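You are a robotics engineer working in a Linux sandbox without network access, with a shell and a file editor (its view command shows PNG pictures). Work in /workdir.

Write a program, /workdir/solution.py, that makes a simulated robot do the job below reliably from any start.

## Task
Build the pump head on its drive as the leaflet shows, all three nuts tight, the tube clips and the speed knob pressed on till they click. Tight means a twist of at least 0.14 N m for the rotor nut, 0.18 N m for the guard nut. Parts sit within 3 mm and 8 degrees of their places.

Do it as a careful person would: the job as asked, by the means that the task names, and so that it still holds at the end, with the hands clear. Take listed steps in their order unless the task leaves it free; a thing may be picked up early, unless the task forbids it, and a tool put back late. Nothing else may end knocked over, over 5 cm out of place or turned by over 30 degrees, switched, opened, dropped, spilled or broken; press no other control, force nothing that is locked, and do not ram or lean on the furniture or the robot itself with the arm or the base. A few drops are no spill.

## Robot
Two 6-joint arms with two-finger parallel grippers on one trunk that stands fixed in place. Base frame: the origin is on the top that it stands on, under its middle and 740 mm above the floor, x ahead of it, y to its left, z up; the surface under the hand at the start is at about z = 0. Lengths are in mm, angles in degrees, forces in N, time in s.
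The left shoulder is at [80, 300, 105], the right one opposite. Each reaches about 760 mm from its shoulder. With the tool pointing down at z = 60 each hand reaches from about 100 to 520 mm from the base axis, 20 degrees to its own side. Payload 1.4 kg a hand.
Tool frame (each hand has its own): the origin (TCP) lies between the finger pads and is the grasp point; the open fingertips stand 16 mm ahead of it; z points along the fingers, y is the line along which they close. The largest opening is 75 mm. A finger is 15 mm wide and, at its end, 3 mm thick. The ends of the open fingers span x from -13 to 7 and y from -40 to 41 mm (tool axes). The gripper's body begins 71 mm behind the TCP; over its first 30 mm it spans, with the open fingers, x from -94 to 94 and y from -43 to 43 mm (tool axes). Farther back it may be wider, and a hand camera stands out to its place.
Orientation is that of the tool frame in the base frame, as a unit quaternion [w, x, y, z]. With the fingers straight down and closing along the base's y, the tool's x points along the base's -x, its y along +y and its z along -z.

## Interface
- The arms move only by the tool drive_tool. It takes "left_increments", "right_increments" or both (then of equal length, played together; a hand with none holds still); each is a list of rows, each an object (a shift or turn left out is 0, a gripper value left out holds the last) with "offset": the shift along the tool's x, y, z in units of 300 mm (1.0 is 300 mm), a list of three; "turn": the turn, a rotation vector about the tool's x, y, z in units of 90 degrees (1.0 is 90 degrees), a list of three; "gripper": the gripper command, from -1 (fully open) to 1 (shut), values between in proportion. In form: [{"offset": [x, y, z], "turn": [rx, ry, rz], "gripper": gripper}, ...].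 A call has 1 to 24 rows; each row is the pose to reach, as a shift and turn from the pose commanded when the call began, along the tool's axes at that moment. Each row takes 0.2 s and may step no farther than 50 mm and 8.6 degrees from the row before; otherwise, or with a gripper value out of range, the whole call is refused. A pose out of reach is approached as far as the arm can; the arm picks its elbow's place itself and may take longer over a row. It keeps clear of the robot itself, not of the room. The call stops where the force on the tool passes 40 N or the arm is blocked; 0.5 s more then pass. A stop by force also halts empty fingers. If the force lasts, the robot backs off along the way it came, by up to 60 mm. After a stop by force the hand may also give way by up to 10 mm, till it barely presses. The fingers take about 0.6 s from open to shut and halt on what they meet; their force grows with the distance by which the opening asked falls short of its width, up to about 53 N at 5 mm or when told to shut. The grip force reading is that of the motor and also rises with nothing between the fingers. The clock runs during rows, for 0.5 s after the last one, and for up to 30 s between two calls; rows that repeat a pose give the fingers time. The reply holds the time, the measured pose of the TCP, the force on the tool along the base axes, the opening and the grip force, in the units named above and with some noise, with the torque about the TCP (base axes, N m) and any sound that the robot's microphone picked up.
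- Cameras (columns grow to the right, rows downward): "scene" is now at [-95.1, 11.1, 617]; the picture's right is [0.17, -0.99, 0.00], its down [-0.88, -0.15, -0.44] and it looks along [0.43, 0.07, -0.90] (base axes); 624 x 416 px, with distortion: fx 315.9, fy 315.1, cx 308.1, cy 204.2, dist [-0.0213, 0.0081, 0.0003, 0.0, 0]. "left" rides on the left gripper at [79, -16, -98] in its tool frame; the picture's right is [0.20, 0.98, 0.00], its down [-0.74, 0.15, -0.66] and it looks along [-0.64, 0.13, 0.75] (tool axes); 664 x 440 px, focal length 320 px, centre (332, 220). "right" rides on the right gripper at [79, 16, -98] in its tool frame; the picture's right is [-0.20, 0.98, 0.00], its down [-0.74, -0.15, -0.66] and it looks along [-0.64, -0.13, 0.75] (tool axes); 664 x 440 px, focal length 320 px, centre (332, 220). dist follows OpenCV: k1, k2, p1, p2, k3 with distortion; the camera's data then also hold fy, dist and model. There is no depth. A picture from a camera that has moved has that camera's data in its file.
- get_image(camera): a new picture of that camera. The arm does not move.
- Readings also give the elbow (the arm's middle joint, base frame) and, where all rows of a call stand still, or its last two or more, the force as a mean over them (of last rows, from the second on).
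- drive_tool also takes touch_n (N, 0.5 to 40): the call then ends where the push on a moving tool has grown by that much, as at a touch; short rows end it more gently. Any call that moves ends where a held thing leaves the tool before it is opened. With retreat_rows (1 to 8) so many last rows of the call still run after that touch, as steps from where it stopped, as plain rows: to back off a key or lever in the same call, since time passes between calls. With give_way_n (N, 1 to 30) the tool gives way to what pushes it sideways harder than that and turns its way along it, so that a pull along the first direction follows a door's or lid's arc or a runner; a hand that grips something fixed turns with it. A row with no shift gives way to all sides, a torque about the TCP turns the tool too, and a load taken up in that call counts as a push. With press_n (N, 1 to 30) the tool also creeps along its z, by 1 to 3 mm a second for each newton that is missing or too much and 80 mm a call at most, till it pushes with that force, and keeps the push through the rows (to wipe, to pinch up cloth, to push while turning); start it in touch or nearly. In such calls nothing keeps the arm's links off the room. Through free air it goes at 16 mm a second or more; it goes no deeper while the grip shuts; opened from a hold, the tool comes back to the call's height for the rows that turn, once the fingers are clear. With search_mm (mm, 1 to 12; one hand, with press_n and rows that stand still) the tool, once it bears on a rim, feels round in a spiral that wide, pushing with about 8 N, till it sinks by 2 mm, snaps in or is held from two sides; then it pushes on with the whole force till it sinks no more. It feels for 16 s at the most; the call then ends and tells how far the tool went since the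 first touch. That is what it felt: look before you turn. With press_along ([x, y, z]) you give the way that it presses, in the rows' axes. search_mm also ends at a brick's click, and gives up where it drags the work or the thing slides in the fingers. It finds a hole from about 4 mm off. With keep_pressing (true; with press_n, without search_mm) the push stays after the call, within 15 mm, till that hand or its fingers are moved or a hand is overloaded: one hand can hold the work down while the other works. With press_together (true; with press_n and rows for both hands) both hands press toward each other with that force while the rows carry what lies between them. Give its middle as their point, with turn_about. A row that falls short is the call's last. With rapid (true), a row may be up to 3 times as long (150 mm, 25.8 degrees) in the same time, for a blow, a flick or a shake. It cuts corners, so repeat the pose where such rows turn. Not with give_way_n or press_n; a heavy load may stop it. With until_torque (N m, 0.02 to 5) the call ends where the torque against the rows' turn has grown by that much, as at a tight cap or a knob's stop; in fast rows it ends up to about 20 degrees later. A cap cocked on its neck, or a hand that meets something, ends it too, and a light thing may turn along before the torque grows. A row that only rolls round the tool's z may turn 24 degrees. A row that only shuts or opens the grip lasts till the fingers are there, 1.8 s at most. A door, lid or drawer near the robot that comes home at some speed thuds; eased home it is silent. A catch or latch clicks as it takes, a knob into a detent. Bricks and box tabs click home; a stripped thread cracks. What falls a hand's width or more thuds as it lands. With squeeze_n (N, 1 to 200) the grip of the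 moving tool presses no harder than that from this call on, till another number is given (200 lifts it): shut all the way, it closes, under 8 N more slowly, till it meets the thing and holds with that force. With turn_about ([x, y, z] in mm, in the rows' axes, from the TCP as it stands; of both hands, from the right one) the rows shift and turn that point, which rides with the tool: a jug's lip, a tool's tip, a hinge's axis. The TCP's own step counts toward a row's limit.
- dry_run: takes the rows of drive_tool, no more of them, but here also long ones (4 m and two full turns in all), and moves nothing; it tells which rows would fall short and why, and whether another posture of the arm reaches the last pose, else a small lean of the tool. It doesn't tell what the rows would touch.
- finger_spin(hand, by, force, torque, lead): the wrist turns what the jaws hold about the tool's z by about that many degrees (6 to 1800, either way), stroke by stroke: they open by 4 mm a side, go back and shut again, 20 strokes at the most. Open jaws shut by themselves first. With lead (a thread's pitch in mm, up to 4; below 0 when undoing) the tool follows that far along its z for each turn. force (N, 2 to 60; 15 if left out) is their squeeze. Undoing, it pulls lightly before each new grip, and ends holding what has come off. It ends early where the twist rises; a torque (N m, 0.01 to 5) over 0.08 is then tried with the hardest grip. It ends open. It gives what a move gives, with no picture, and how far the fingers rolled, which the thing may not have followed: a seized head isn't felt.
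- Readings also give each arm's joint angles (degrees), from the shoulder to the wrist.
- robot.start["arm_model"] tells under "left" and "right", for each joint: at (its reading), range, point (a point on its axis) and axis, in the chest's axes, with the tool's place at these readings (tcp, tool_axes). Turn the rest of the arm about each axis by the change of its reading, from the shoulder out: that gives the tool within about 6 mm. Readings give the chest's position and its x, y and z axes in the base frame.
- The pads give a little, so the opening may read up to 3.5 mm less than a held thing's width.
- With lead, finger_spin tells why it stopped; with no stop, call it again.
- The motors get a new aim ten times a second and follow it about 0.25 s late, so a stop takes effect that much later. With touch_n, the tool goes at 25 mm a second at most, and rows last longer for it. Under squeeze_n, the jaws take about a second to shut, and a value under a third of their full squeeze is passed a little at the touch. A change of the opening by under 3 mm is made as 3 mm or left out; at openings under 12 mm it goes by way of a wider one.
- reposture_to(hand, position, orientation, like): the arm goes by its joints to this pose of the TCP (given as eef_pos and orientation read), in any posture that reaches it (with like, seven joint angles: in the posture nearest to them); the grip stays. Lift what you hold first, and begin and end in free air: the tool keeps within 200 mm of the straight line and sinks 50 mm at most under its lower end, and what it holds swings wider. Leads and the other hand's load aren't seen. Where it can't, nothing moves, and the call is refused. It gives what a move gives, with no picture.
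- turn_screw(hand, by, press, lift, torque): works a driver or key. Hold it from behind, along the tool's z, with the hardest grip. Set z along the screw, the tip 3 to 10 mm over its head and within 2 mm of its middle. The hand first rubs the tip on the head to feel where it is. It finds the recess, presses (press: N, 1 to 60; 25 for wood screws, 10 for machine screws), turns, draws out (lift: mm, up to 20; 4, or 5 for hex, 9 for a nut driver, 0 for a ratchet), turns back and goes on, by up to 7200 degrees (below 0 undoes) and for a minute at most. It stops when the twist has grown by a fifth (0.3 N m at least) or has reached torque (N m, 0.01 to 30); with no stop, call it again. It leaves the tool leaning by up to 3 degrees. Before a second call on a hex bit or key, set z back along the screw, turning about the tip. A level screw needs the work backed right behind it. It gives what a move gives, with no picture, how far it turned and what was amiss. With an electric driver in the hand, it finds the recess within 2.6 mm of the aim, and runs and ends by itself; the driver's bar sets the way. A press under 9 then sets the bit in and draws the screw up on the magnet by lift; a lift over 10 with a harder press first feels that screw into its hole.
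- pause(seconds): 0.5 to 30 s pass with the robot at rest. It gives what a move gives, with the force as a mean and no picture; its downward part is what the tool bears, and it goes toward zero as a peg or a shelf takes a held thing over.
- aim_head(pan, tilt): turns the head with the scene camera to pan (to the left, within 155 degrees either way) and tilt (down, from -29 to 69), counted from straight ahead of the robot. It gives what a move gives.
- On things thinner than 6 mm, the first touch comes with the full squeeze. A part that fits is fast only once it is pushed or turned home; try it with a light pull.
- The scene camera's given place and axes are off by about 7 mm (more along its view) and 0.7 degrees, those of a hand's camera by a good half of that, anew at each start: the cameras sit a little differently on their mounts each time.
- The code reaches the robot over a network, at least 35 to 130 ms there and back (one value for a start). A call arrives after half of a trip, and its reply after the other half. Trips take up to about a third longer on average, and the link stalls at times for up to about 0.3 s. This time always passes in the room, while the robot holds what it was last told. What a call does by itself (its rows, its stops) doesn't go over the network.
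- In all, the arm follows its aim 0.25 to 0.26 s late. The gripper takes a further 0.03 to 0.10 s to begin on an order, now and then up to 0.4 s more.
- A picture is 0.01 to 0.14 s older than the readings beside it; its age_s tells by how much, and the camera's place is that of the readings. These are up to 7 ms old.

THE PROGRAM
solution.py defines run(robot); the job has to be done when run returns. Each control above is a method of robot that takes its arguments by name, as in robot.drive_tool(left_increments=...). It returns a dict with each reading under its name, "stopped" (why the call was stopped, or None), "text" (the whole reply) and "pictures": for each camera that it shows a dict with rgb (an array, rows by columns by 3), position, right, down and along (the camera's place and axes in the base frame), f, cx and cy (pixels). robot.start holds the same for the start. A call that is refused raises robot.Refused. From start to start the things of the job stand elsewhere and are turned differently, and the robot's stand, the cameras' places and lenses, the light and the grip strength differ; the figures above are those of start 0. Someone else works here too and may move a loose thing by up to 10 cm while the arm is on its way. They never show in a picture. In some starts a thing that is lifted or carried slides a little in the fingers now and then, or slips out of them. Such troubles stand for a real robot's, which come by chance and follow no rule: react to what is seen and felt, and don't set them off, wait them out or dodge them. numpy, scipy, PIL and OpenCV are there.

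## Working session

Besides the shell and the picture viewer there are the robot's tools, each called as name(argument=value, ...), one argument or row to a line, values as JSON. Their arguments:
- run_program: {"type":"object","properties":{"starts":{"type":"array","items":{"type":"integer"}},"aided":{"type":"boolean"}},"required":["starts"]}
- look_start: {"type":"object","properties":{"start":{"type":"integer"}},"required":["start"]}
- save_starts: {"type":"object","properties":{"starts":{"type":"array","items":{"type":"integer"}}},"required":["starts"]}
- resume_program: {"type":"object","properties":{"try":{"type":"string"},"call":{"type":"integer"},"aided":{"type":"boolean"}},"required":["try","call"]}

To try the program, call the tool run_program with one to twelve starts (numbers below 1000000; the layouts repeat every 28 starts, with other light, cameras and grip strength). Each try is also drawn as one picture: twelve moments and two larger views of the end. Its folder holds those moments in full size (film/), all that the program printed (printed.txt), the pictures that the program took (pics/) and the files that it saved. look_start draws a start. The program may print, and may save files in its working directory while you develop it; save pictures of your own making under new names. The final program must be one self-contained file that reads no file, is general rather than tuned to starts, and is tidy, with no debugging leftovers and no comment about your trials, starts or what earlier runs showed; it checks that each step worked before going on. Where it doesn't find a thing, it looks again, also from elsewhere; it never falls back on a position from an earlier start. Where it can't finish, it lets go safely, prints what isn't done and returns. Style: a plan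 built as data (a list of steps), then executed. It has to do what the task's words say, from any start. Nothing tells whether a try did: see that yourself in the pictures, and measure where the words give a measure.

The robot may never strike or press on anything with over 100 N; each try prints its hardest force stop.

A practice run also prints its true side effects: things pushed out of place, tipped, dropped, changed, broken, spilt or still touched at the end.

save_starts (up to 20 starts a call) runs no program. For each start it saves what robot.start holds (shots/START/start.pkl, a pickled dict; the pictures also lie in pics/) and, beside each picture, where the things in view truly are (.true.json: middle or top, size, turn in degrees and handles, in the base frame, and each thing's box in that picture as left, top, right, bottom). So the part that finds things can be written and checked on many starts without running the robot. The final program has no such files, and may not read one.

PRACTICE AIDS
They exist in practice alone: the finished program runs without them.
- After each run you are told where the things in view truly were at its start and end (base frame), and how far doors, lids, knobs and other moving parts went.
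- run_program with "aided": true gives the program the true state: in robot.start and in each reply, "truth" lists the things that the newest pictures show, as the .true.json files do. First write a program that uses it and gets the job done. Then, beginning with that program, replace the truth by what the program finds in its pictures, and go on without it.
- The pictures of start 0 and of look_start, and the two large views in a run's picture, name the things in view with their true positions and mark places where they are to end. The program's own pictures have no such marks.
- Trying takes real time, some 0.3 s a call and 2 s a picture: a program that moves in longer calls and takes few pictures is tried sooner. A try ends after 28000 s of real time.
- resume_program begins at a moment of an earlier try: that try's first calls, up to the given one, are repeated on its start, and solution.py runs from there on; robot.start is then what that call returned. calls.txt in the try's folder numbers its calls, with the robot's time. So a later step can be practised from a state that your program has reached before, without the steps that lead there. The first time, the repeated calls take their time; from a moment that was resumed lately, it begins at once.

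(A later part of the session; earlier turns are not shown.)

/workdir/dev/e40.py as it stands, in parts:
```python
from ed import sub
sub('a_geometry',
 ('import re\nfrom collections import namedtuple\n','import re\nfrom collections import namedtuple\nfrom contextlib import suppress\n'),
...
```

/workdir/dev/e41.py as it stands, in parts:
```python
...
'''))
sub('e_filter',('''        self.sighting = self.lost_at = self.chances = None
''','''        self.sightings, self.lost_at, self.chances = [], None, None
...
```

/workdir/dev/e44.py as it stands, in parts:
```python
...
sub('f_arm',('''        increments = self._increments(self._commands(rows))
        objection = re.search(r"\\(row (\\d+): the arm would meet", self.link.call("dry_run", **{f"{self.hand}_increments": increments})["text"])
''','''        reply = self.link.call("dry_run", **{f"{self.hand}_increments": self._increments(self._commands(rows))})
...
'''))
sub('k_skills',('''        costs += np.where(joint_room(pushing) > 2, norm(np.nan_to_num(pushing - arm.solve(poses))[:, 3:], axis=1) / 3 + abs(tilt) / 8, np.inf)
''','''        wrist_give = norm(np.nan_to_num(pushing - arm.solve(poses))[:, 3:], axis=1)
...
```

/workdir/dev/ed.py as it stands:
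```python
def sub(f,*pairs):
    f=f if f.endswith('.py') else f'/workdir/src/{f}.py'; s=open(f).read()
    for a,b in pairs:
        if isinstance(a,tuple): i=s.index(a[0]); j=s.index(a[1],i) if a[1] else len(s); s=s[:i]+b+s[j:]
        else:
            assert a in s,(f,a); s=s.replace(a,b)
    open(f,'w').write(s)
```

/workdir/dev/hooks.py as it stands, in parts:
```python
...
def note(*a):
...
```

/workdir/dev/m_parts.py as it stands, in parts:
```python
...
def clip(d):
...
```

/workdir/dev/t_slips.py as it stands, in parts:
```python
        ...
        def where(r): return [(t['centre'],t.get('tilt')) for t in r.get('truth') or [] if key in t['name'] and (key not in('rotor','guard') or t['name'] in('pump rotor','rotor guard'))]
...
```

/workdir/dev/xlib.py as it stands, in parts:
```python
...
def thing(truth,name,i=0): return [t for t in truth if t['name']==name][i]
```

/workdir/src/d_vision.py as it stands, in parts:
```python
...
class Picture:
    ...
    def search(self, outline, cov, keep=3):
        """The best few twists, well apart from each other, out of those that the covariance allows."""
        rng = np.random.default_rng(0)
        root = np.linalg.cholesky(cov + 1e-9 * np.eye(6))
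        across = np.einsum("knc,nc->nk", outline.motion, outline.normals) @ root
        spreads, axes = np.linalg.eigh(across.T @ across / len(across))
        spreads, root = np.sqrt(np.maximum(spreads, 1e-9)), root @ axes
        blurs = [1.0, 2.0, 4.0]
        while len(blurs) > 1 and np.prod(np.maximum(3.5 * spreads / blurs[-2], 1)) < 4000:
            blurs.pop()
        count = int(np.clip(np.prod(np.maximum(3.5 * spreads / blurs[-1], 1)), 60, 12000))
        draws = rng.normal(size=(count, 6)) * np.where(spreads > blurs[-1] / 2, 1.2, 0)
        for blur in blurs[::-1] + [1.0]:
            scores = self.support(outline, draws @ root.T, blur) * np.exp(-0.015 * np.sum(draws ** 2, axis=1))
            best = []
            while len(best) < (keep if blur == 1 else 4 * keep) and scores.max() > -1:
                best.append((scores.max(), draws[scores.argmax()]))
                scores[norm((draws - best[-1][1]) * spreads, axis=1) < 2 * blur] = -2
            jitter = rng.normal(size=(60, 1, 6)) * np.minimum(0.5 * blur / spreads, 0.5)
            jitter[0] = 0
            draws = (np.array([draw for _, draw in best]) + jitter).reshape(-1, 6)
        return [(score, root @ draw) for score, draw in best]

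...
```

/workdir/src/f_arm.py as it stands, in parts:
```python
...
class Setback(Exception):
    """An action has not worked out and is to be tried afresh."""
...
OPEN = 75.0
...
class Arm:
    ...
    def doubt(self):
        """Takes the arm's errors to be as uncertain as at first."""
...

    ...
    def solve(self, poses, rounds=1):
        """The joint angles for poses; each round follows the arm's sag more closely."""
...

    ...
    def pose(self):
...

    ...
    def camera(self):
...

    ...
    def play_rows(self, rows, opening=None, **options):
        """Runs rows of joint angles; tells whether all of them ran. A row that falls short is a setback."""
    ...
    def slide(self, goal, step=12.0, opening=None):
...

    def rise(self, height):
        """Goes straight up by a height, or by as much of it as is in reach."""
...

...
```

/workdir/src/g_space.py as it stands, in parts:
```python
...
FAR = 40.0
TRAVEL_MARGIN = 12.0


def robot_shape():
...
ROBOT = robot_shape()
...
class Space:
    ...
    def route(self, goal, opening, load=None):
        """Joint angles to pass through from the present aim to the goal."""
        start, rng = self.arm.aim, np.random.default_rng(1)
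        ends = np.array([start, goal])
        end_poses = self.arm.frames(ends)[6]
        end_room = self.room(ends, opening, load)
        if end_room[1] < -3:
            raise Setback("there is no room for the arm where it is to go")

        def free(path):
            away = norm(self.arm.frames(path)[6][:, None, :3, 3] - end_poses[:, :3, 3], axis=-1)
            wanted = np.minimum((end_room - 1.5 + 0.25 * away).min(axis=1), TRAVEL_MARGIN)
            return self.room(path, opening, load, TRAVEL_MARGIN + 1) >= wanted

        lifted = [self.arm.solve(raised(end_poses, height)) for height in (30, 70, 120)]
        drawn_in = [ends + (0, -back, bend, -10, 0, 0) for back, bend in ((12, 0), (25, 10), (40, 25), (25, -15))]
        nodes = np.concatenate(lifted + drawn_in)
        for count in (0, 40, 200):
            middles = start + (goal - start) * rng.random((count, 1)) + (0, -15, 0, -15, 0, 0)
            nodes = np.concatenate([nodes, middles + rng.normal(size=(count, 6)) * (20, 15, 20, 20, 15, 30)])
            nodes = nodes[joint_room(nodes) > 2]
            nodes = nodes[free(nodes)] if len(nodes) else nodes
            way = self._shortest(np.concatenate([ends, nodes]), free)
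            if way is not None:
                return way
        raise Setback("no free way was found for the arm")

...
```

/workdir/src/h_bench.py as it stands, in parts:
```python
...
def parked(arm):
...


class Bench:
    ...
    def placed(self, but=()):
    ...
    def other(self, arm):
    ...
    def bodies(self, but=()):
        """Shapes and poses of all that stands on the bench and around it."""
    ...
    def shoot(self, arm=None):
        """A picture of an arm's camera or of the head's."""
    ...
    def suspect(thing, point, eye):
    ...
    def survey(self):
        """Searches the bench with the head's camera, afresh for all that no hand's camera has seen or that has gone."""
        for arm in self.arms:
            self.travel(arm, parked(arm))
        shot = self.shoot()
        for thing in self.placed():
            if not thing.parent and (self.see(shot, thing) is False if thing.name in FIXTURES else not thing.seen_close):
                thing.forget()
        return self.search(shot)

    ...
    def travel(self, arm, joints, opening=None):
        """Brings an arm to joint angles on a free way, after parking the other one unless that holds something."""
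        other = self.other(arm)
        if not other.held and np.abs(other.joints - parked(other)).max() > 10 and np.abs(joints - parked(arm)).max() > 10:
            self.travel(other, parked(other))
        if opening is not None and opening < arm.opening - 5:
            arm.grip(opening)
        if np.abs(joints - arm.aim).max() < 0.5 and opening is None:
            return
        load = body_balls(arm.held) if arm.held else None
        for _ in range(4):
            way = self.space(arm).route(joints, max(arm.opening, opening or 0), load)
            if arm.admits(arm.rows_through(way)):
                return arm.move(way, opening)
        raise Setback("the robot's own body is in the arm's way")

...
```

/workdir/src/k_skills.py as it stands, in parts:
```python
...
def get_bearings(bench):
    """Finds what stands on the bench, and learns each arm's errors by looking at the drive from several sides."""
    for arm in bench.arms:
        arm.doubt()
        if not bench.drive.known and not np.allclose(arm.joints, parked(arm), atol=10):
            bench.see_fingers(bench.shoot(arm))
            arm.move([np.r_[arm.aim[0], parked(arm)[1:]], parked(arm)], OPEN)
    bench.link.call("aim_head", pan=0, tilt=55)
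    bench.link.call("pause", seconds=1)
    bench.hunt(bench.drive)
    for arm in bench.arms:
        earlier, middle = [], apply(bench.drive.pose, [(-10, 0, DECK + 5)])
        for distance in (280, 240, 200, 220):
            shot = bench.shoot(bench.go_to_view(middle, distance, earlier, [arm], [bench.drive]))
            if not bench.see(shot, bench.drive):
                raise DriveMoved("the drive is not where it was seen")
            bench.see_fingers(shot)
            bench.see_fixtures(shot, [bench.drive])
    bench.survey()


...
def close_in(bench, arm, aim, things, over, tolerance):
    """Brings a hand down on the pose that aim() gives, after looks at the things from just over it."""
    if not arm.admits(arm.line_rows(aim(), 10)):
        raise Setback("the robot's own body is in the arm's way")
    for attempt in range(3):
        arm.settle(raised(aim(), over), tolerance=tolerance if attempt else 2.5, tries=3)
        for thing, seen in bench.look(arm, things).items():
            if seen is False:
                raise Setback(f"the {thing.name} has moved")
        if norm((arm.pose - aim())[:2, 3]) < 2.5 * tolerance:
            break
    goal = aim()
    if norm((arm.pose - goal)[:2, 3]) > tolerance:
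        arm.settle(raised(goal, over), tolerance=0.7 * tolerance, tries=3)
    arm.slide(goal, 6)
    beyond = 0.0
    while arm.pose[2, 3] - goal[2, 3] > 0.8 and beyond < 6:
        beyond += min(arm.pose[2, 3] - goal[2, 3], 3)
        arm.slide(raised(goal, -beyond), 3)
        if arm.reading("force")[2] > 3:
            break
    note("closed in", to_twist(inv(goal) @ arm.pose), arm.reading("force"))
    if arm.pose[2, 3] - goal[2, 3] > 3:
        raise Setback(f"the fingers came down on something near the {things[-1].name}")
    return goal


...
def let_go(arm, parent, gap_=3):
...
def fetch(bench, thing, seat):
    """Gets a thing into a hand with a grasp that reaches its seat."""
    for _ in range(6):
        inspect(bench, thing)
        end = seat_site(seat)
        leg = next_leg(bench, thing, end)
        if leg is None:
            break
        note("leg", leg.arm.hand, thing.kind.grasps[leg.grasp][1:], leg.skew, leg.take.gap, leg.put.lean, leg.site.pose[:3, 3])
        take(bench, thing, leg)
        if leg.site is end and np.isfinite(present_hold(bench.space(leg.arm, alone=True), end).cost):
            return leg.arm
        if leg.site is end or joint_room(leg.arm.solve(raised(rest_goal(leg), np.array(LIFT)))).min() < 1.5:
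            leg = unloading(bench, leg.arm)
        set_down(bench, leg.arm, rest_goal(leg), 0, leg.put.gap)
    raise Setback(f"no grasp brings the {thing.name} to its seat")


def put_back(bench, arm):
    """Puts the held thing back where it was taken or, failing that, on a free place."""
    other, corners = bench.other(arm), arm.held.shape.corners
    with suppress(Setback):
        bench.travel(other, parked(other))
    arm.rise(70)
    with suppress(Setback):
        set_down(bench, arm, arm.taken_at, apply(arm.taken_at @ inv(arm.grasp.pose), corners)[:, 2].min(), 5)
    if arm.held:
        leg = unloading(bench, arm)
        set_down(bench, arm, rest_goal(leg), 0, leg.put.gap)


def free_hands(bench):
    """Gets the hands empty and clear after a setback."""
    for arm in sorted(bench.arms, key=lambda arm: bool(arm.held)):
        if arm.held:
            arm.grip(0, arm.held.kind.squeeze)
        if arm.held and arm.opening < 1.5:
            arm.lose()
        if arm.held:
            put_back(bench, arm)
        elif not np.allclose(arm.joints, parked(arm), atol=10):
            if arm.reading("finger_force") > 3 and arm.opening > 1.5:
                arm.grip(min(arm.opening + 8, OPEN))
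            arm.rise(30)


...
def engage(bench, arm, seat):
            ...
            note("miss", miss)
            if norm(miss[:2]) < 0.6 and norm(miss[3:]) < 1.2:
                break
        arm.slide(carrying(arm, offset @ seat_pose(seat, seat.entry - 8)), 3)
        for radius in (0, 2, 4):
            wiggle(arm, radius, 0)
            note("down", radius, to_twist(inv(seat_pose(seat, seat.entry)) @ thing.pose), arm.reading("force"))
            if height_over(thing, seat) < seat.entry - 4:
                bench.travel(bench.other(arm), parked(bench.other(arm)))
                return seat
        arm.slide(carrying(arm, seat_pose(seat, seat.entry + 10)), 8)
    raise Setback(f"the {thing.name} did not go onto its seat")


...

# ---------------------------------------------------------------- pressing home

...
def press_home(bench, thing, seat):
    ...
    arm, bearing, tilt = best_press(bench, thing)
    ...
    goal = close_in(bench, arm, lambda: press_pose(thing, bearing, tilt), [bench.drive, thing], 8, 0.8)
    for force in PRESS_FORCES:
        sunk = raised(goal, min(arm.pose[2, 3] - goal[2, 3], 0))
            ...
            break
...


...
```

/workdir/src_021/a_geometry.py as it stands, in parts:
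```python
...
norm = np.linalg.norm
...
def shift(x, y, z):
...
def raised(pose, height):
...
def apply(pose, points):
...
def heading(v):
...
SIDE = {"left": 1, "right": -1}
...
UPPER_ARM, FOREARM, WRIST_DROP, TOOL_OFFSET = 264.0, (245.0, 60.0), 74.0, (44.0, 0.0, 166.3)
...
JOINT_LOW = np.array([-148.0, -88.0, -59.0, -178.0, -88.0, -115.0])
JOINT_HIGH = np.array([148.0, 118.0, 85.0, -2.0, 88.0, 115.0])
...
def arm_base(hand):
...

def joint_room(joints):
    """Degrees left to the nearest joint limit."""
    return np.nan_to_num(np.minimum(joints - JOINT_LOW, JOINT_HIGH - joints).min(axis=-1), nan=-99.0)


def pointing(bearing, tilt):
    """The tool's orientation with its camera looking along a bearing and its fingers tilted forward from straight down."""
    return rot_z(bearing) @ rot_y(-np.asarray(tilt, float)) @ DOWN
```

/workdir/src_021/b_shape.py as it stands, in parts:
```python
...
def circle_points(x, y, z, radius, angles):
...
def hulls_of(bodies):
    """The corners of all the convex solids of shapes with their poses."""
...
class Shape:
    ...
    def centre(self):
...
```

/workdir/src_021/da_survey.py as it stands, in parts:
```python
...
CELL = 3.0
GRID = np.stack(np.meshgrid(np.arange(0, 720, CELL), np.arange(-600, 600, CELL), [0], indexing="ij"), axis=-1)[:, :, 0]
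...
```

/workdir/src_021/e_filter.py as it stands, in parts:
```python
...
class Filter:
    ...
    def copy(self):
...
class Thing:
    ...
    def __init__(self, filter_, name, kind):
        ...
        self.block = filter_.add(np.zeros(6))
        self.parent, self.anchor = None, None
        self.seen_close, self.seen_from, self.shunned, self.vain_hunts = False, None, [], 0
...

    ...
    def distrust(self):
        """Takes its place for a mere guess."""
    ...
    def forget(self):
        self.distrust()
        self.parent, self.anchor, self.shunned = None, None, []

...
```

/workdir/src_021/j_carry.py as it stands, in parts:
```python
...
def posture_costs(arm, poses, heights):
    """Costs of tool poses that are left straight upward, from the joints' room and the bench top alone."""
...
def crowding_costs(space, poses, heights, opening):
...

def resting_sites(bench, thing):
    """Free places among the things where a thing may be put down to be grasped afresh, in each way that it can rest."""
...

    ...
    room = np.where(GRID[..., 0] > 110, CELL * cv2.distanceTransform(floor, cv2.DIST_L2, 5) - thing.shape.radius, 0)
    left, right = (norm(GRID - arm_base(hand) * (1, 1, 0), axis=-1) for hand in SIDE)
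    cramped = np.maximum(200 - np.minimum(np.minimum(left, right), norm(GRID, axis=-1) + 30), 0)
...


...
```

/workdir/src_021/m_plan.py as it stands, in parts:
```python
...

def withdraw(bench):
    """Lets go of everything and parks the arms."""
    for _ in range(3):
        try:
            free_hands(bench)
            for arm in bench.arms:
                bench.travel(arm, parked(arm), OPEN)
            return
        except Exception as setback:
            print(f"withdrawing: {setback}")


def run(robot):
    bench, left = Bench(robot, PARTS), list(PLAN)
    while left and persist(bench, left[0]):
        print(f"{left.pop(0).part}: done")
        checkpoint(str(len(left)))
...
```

View /workdir/dev/v.png

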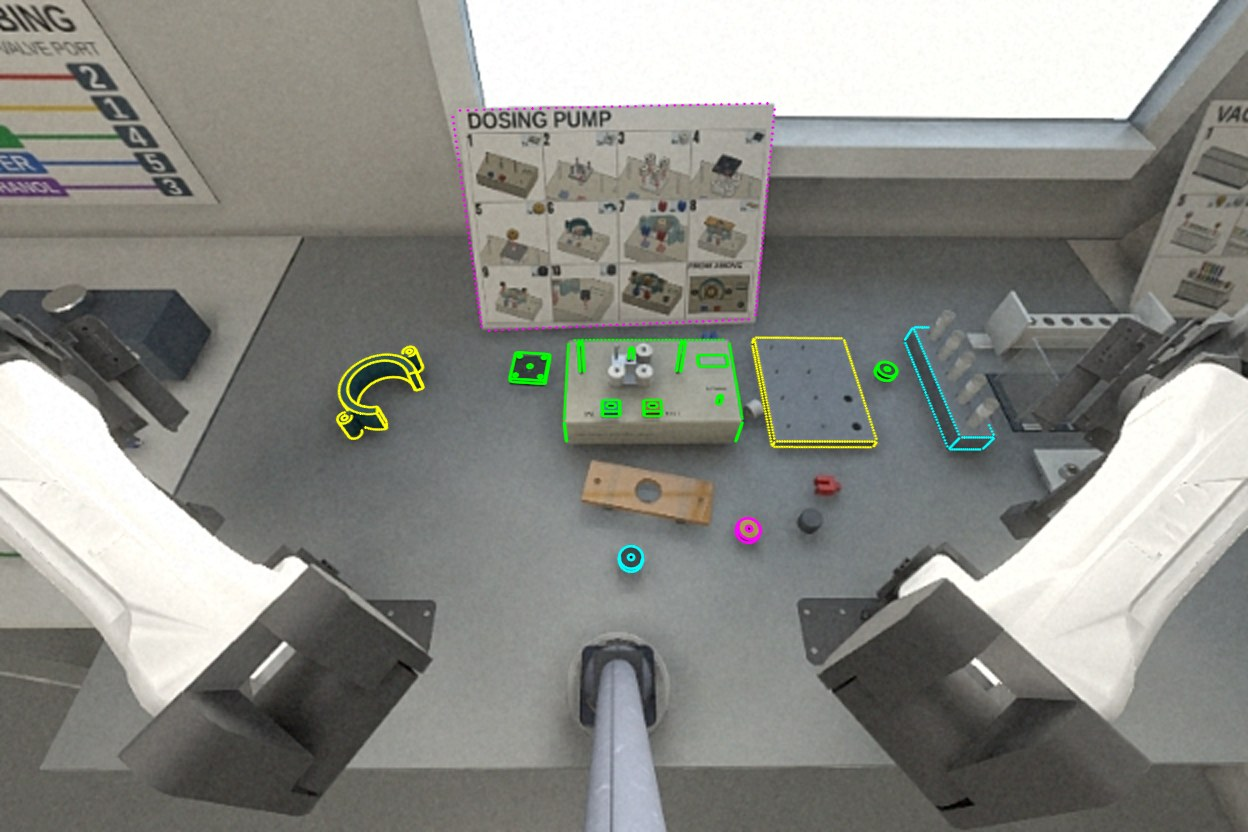

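```bash
cd /workdir/dev && for r in 022 023; do for f in ../runs/${r}*/notes.txt; do awk '/ leg /{w=0} / twice /{t=1} /\] miss /{ if(t) a++; else b++; t=0} END{printf "%d/%d ",a,b}' $f; done; echo; done; cat > e45.py <<'E'
from ed import sub
sub('a_geometry',(('def joint_room(','def pointing('),'''def joint_room(joints):
    """Degrees left to the nearest joint limit, or to where the wrist would come over the shoulder."""
    upper, fore, wrist = np.moveaxis(np.radians(np.cumsum(joints[..., 1:4], axis=-1)), -1, 0)
    out = UPPER_ARM * np.sin(upper) + FOREARM[0] * np.cos(fore) + FOREARM[1] * np.sin(fore) - WRIST_DROP * np.sin(wrist)
    room = np.minimum(joints - JOINT_LOW, JOINT_HIGH - joints).min(axis=-1)
    return np.nan_to_num(np.minimum(room, (out - 35) / 2), nan=-99.0)


'''))
sub('f_arm',('''r"\\(row (\\d+): the arm would meet"''','''r"would fall short: row (\\d+)"'''))
sub('e_filter',('self.parent, self.anchor, self.shunned = None, None, []','self.parent, self.anchor = None, None'))
sub('g_space',('TRAVEL_MARGIN = 12.0\n','TRAVEL_MARGIN = 12.0\nRANDOM = np.random.default_rng(1)\n'),
 ('start, rng = self.arm.aim, np.random.default_rng(1)','start = self.arm.aim'),('rng.random','RANDOM.random'),('rng.normal','RANDOM.normal'))
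sub('h_bench',('''        for arm in self.arms:
            self.travel(arm, parked(arm))
        shot = self.shoot()''','''        for arm in self.arms:
            self.park(arm)
        shot = self.shoot()'''),
('''            self.travel(other, parked(other))
''','''            self.park(other)
'''),
('''        raise Setback("the robot's own body is in the arm's way")

''','''        raise Setback("the robot does not let the arm go that way")

    def park(self, arm):
        """Gets an empty hand out of the way, if it can."""
        with suppress(Setback):
            self.travel(arm, parked(arm))

'''))
sub('j_carry',(('def resting_sites(','    left, right = (norm'),'''def cells_of(points):
    return np.int32((points - GRID[0, 0])[..., :2] / CELL)


def floor_room(bench, thing):
    """For each cell, how far a thing that lay there would be from the others and from the rim of the place they take up."""
    def outline(points):
        return cv2.convexHull(cells_of(points)[:, ::-1].copy())

    standing = hulls_of([(other.shape, other.pose) for other in bench.placed() if other.name != "rack"] + [(ROBOT, np.eye(4))])
    floor = cv2.fillConvexPoly(np.zeros(GRID.shape[:2], np.uint8), outline(np.concatenate(standing)), 1)
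    floor = cv2.dilate(floor, np.ones((21, 21)))
    for hull in hulls_of(bench.bodies([thing]) + [(ROBOT, np.eye(4))]):
        if hull[:, 2].min() < 100:
            cv2.fillConvexPoly(floor, outline(hull), 0)
    return CELL * cv2.distanceTransform(floor, cv2.DIST_L2, 5) - thing.shape.radius


def ways_out(bench, thing):
    """Straight shifts that would bring a thing to a freer place within easy reach, the best first."""
    ways = np.array([circle_points(0, 0, 0, length, np.arange(0, 360, 15)) for length in (35, 70, 110)]).reshape(-1, 3)
    paths = thing.centre + np.linspace(0, 1, 12)[:, None, None] * ways
    rows, columns = np.moveaxis(np.clip(cells_of(paths), 0, np.array(GRID.shape[:2]) - 1), -1, 0)
    room = floor_room(bench, thing)[rows, columns]
    reaches = np.min([norm((paths[-1] - arm_base(hand))[:, :2], axis=1) for hand in SIDE], axis=0)
    merits = np.minimum(room[-1], 60) - np.abs(reaches - 270) / 5 - norm(ways, axis=1) / 10
    return [ways[i] for i in np.argsort(-merits) if room[:, i].min() >= min(room[0, i], 4) - 2]


def resting_sites(bench, thing):
    """Free places among the things where a thing may be put down to be grasped afresh, in each way that it can rest."""
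    room = np.where(GRID[..., 0] > 110, floor_room(bench, thing), 0)
'''))
sub('k_skills',
('''    for arm in bench.arms:
        arm.doubt()
''','''    for thing in bench.placed():
        if not thing.parent:
            thing.distrust()
    for arm in bench.arms:
        arm.doubt()
'''),
('''        raise Setback("the robot's own body is in the arm's way")''','''        raise Setback("the robot does not let the arm go that way")'''),
('''        if leg is None:
            break
''','''        if leg is None:
            drag_free(bench, thing)
            continue
'''),
('''    other, corners = bench.other(arm), arm.held.shape.corners
    with suppress(Setback):
        bench.travel(other, parked(other))
''','''    corners = arm.held.shape.corners
    bench.park(bench.other(arm))
'''),
('bench.travel(bench.other(arm), parked(bench.other(arm)))','bench.park(bench.other(arm))'),
(('# ---------------------------------------------------------------- pressing home','    for force in PRESS_FORCES:'),
'''# ---------------------------------------------------------------- pressing and dragging

Press = namedtuple("Press", "cost arm bearing tilt")
PRESS_OPENING, PRESS_FORCES, DRAG_FORCE = 8.0, (8, 14, 19, 24, 29, 34), 4


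def press_pose(thing, bearing, tilt):
    """The tool's pose with the lowest edges of the fingertips on the middle of a thing's top."""
    top = apply(thing.pose, thing.shape.corners)[:, 2].max()
    return shift(*thing.centre[:2], top) @ pointing(bearing, tilt) @ shift(-np.clip(0.5 * tilt, -6, 6), 0, -13.7)


def best_press(bench, thing, bearings, force, way=np.zeros(3)):
    """How the fingertips best press on a thing's top, where it lies and all along a way."""
    options = []
    for arm, tilt in itertools.product(bench.arms, (0, -10, 10, 20, 30, 40, 50)):
        space, costs = bench.space(arm, [thing], alone=True), np.full(len(bearings), abs(tilt) / 8)
        for share in np.linspace(0, 1, int(norm(way) / 30) + 1):
            poses = shift(*share * way) @ press_pose(thing, bearings, tilt)
            pushing = arm.pushing(poses, force)
            wrist_give = norm(np.nan_to_num(pushing - arm.solve(poses))[:, 3:], axis=1)
            costs += posture_costs(arm, poses, (25,)) + crowding_costs(space, poses, (-3, 5, 25), PRESS_OPENING)
            costs += np.where(joint_room(pushing) > 2, wrist_give / 3, np.inf)
        options.append(Press(costs.min(), arm, bearings[costs.argmin()], tilt))
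    return min(options, key=lambda press: press.cost)


def touch_top(bench, thing, press):
    """Sets the fingertips on a thing's top, and gives the tool's pose there."""
    note("press with", press.arm.hand, round(press.bearing), press.tilt, round(press.cost, 1))
    if not np.isfinite(press.cost):
        raise Setback(f"the hands have no room to press on the {thing.name}")
    bench.travel(press.arm, press.arm.solve(raised(press_pose(thing, press.bearing, press.tilt), 25)), PRESS_OPENING)
    return close_in(bench, press.arm, lambda: press_pose(thing, press.bearing, press.tilt), [bench.drive, thing], 8, 0.8)


def drag_free(bench, thing):
    """Draws a thing that can't be grasped where it lies to a freer place, with the fingertips on its top."""
    options = [(best_press(bench, thing, np.arange(0, 360, 15), DRAG_FORCE, way), way) for way in ways_out(bench, thing)[:12]]
    options = [option for option in options if option[0].cost < 60]
    if not options:
        raise Setback(f"the {thing.name} can neither be grasped nor be drawn free")
    press, way = options[0]
    note("drag", way)
    goal, arm = touch_top(bench, thing, press), press.arm
    shares = np.r_[0, 0, 0, np.linspace(0, 1, int(norm(way) / 6)), 1]
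    arm.play_rows(arm.pushing(shift(*np.outer(way, shares)) @ goal, DRAG_FORCE))
    arm.slide(raised(arm.pose, 6), 4)
    bench.suspect(thing, thing.centre + (arm.pose - goal)[:3, 3] * (1, 1, 0), arm.camera().pose[:3, 3])
    thing.distrust()
    arm.rise(20)


def press_home(bench, thing, seat):
    """Pushes on a thing's top with the fingertips, harder and harder, till it clicks."""
    across = (-30, -15, 0, 15, 30, 150, 165, 180, 195, 210) if "clip" in thing.name else range(0, 360, 15)
    press = best_press(bench, thing, heading(thing.pose[:3, 1]) + np.array(across), PRESS_FORCES[-1])
    goal, arm = touch_top(bench, thing, press), press.arm
'''))
sub('m_plan',(('def withdraw(','def run('),'''def withdraw(bench):
    """Lets go of everything and parks the arms. What can't be put back is lowered till it touches."""
    for attempt in range(4):
        try:
            for arm in bench.arms:
                if arm.held and attempt > 1:
                    lay_down(arm)
            free_hands(bench)
            for arm in bench.arms:
                bench.travel(arm, parked(arm), OPEN)
            return
        except Exception as setback:
            print(f"withdrawing: {setback}")


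'''))
sub('k_skills',('''def free_hands(bench):''','''def lay_down(arm):
    """Lowers the held thing straight down onto whatever is there, and lets go."""
    rows = arm.solve(raised(arm.pose, -np.arange(0, arm.pose[2, 3], 5)))
    arm.play_rows(rows[:max(np.cumprod(joint_room(rows) > 0).sum(), 1)], touch_n=8)
    let_go(arm, None)


def free_hands(bench):'''))
E
python e45.py; sed -n 1,60p ../src/a_geometry.py; grep -n "def circle_points" -A6 ../src/b_shape.py ../src/a_geometry.py
```

```text
24/9 35/7 20/6 32/8 24/12 28/9 33/8 20/8 20/8 26/8 28/6 29/10 
32/13 21/6 24/15 25/12 18/9 25/10 28/8 20/12 25/6 31/11 26/6 4/31 
"""Builds the dosing pump's head on its drive.

The head camera surveys the bench, the hand cameras fit models of the parts to their edges, and a Kalman filter
learns from these fits how far the arms' readings lie from the truth. Lengths are in mm, angles in degrees.
"""
import itertools
import re
from collections import namedtuple
from contextlib import suppress
from functools import lru_cache

import cv2
import numpy as np
from scipy.sparse.csgraph import dijkstra
from scipy.spatial import ConvexHull
from scipy.spatial.transform import Rotation

# ---------------------------------------------------------------- geometry

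norm = np.linalg.norm
inv = np.linalg.inv
UP = np.array([0.0, 0.0, 1.0])


def unit(v):
    return v / np.maximum(norm(v, axis=-1, keepdims=True), 1e-9)


def spin(axis, angle):
    """Poses turned about a coordinate axis, one for each angle."""
    angle = np.radians(angle)
    i, j = (axis + 1) % 3, (axis + 2) % 3
    pose = np.zeros(np.shape(angle) + (4, 4))
    pose[..., axis, axis] = pose[..., 3, 3] = 1
    pose[..., i, i] = pose[..., j, j] = np.cos(angle)
    pose[..., j, i] = np.sin(angle)
    pose[..., i, j] = -np.sin(angle)
    return pose


def rot_x(angle):
    return spin(0, angle)


def rot_y(angle):
    return spin(1, angle)


def rot_z(angle):
    return spin(2, angle)


def shift(x, y, z):
    pose = np.zeros(np.broadcast(x, y, z).shape + (4, 4)) + np.eye(4)
    pose[..., 0, 3], pose[..., 1, 3], pose[..., 2, 3] = x, y, z
    return pose


def raised(pose, height):
    return shift(0, 0, height) @ pose
../src/b_shape.py:8:def circle_points(x, y, z, radius, angles):
../src/b_shape.py-9-    angles = np.radians(angles)
../src/b_shape.py-10-    return np.stack([x + radius * np.cos(angles), y + radius * np.sin(angles), z + 0 * angles], axis=-1)
../src/b_shape.py-11-
../src/b_shape.py-12-
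../src/b_shape.py-13-def hull_planes(corners):
../src/b_shape.py-14-    """The outward planes of a convex body, padded to a fixed count."""
```

```bash
cd /workdir && cat build.sh && wc -l src/* && cat dev/e45.py | head -300
```

```text
#!/bin/bash
# build.sh [tail.py]: with a tail, a development build; without, the clean one
cd /workdir
if [ -n "$1" ]; then cat src/*.py dev/hooks.py dev/base.py $1 > solution.py
else cat src/*.py | grep -v '^ *\(note\|checkpoint\)(.*)$' > solution.py; python dev/lint.py; fi
python -c "import ast;ast.parse(open('solution.py').read())" && wc -l solution.py
   193 src/a_geometry.py
   135 src/b_shape.py
   243 src/c_models.py
   172 src/d_vision.py
   169 src/da_survey.py
   184 src/e_filter.py
   257 src/f_arm.py
   122 src/g_space.py
   490 src/h_bench.py
   194 src/j_carry.py
   558 src/k_skills.py
    75 src/m_plan.py
  2792 total
from ed import sub
sub('a_geometry',(('def joint_room(','def pointing('),'''def joint_room(joints):
    """Degrees left to the nearest joint limit, or to where the wrist would come over the shoulder."""
    upper, fore, wrist = np.moveaxis(np.radians(np.cumsum(joints[..., 1:4], axis=-1)), -1, 0)
    out = UPPER_ARM * np.sin(upper) + FOREARM[0] * np.cos(fore) + FOREARM[1] * np.sin(fore) - WRIST_DROP * np.sin(wrist)
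    room = np.minimum(joints - JOINT_LOW, JOINT_HIGH - joints).min(axis=-1)
    return np.nan_to_num(np.minimum(room, (out - 35) / 2), nan=-99.0)


'''))
sub('f_arm',('''r"\\(row (\\d+): the arm would meet"''','''r"would fall short: row (\\d+)"'''))
sub('e_filter',('self.parent, self.anchor, self.shunned = None, None, []','self.parent, self.anchor = None, None'))
sub('g_space',('TRAVEL_MARGIN = 12.0\n','TRAVEL_MARGIN = 12.0\nRANDOM = np.random.default_rng(1)\n'),
 ('start, rng = self.arm.aim, np.random.default_rng(1)','start = self.arm.aim'),('rng.random','RANDOM.random'),('rng.normal','RANDOM.normal'))
sub('h_bench',('''        for arm in self.arms:
            self.travel(arm, parked(arm))
        shot = self.shoot()''','''        for arm in self.arms:
            self.park(arm)
        shot = self.shoot()'''),
('''            self.travel(other, parked(other))
''','''            self.park(other)
'''),
('''        raise Setback("the robot's own body is in the arm's way")

''','''        raise Setback("the robot does not let the arm go that way")

    def park(self, arm):
        """Gets an empty hand out of the way, if it can."""
        with suppress(Setback):
            self.travel(arm, parked(arm))

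'''))
sub('j_carry',(('def resting_sites(','    left, right = (norm'),'''def cells_of(points):
    return np.int32((points - GRID[0, 0])[..., :2] / CELL)


def floor_room(bench, thing):
    """For each cell, how far a thing that lay there would be from the others and from the rim of the place they take up."""
    def outline(points):
        return cv2.convexHull(cells_of(points)[:, ::-1].copy())

    standing = hulls_of([(other.shape, other.pose) for other in bench.placed() if other.name != "rack"] + [(ROBOT, np.eye(4))])
    floor = cv2.fillConvexPoly(np.zeros(GRID.shape[:2], np.uint8), outline(np.concatenate(standing)), 1)
    floor = cv2.dilate(floor, np.ones((21, 21)))
    for hull in hulls_of(bench.bodies([thing]) + [(ROBOT, np.eye(4))]):
        if hull[:, 2].min() < 100:
            cv2.fillConvexPoly(floor, outline(hull), 0)
    return CELL * cv2.distanceTransform(floor, cv2.DIST_L2, 5) - thing.shape.radius


def ways_out(bench, thing):
    """Straight shifts that would bring a thing to a freer place within easy reach, the best first."""
    ways = np.array([circle_points(0, 0, 0, length, np.arange(0, 360, 15)) for length in (35, 70, 110)]).reshape(-1, 3)
    paths = thing.centre + np.linspace(0, 1, 12)[:, None, None] * ways
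    rows, columns = np.moveaxis(np.clip(cells_of(paths), 0, np.array(GRID.shape[:2]) - 1), -1, 0)
    room = floor_room(bench, thing)[rows, columns]
    reaches = np.min([norm((paths[-1] - arm_base(hand))[:, :2], axis=1) for hand in SIDE], axis=0)
    merits = np.minimum(room[-1], 60) - np.abs(reaches - 270) / 5 - norm(ways, axis=1) / 10
    return [ways[i] for i in np.argsort(-merits) if room[:, i].min() >= min(room[0, i], 4) - 2]


def resting_sites(bench, thing):
    """Free places among the things where a thing may be put down to be grasped afresh, in each way that it can rest."""
    room = np.where(GRID[..., 0] > 110, floor_room(bench, thing), 0)
'''))
sub('k_skills',
('''    for arm in bench.arms:
        arm.doubt()
''','''    for thing in bench.placed():
        if not thing.parent:
            thing.distrust()
    for arm in bench.arms:
        arm.doubt()
'''),
('''        raise Setback("the robot's own body is in the arm's way")''','''        raise Setback("the robot does not let the arm go that way")'''),
('''        if leg is None:
            break
''','''        if leg is None:
            drag_free(bench, thing)
            continue
'''),
('''    other, corners = bench.other(arm), arm.held.shape.corners
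    with suppress(Setback):
        bench.travel(other, parked(other))
''','''    corners = arm.held.shape.corners
    bench.park(bench.other(arm))
'''),
('bench.travel(bench.other(arm), parked(bench.other(arm)))','bench.park(bench.other(arm))'),
(('# ---------------------------------------------------------------- pressing home','    for force in PRESS_FORCES:'),
'''# ---------------------------------------------------------------- pressing and dragging

Press = namedtuple("Press", "cost arm bearing tilt")
PRESS_OPENING, PRESS_FORCES, DRAG_FORCE = 8.0, (8, 14, 19, 24, 29, 34), 4


def press_pose(thing, bearing, tilt):
    """The tool's pose with the lowest edges of the fingertips on the middle of a thing's top."""
    top = apply(thing.pose, thing.shape.corners)[:, 2].max()
    return shift(*thing.centre[:2], top) @ pointing(bearing, tilt) @ shift(-np.clip(0.5 * tilt, -6, 6), 0, -13.7)


def best_press(bench, thing, bearings, force, way=np.zeros(3)):
    """How the fingertips best press on a thing's top, where it lies and all along a way."""
    options = []
    for arm, tilt in itertools.product(bench.arms, (0, -10, 10, 20, 30, 40, 50)):
        space, costs = bench.space(arm, [thing], alone=True), np.full(len(bearings), abs(tilt) / 8)
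        for share in np.linspace(0, 1, int(norm(way) / 30) + 1):
            poses = shift(*share * way) @ press_pose(thing, bearings, tilt)
            pushing = arm.pushing(poses, force)
            wrist_give = norm(np.nan_to_num(pushing - arm.solve(poses))[:, 3:], axis=1)
            costs += posture_costs(arm, poses, (25,)) + crowding_costs(space, poses, (-3, 5, 25), PRESS_OPENING)
            costs += np.where(joint_room(pushing) > 2, wrist_give / 3, np.inf)
        options.append(Press(costs.min(), arm, bearings[costs.argmin()], tilt))
    return min(options, key=lambda press: press.cost)


def touch_top(bench, thing, press):
    """Sets the fingertips on a thing's top, and gives the tool's pose there."""
    note("press with", press.arm.hand, round(press.bearing), press.tilt, round(press.cost, 1))
    if not np.isfinite(press.cost):
        raise Setback(f"the hands have no room to press on the {thing.name}")
    bench.travel(press.arm, press.arm.solve(raised(press_pose(thing, press.bearing, press.tilt), 25)), PRESS_OPENING)
    return close_in(bench, press.arm, lambda: press_pose(thing, press.bearing, press.tilt), [bench.drive, thing], 8, 0.8)


def drag_free(bench, thing):
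    """Draws a thing that can't be grasped where it lies to a freer place, with the fingertips on its top."""
    options = [(best_press(bench, thing, np.arange(0, 360, 15), DRAG_FORCE, way), way) for way in ways_out(bench, thing)[:12]]
    options = [option for option in options if option[0].cost < 60]
    if not options:
        raise Setback(f"the {thing.name} can neither be grasped nor be drawn free")
    press, way = options[0]
    note("drag", way)
    goal, arm = touch_top(bench, thing, press), press.arm
    shares = np.r_[0, 0, 0, np.linspace(0, 1, int(norm(way) / 6)), 1]
    arm.play_rows(arm.pushing(shift(*np.outer(way, shares)) @ goal, DRAG_FORCE))
    arm.slide(raised(arm.pose, 6), 4)
    bench.suspect(thing, thing.centre + (arm.pose - goal)[:3, 3] * (1, 1, 0), arm.camera().pose[:3, 3])
    thing.distrust()
    arm.rise(20)


def press_home(bench, thing, seat):
    """Pushes on a thing's top with the fingertips, harder and harder, till it clicks."""
    across = (-30, -15, 0, 15, 30, 150, 165, 180, 195, 210) if "clip" in thing.name else range(0, 360, 15)
    press = best_press(bench, thing, heading(thing.pose[:3, 1]) + np.array(across), PRESS_FORCES[-1])
    goal, arm = touch_top(bench, thing, press), press.arm
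'''))
sub('m_plan',(('def withdraw(','def run('),'''def withdraw(bench):
    """Lets go of everything and parks the arms. What can't be put back is lowered till it touches."""
    for attempt in range(4):
        try:
            for arm in bench.arms:
                if arm.held and attempt > 1:
                    lay_down(arm)
            free_hands(bench)
            for arm in bench.arms:
                bench.travel(arm, parked(arm), OPEN)
            return
        except Exception as setback:
            print(f"withdrawing: {setback}")


'''))
sub('k_skills',('''def free_hands(bench):''','''def lay_down(arm):
    """Lowers the held thing straight down onto whatever is there, and lets go."""
    rows = arm.solve(raised(arm.pose, -np.arange(0, arm.pose[2, 3], 5)))
    arm.play_rows(rows[:max(np.cumprod(joint_room(rows) > 0).sum(), 1)], touch_n=8)
    let_go(arm, None)


def free_hands(bench):'''))
```

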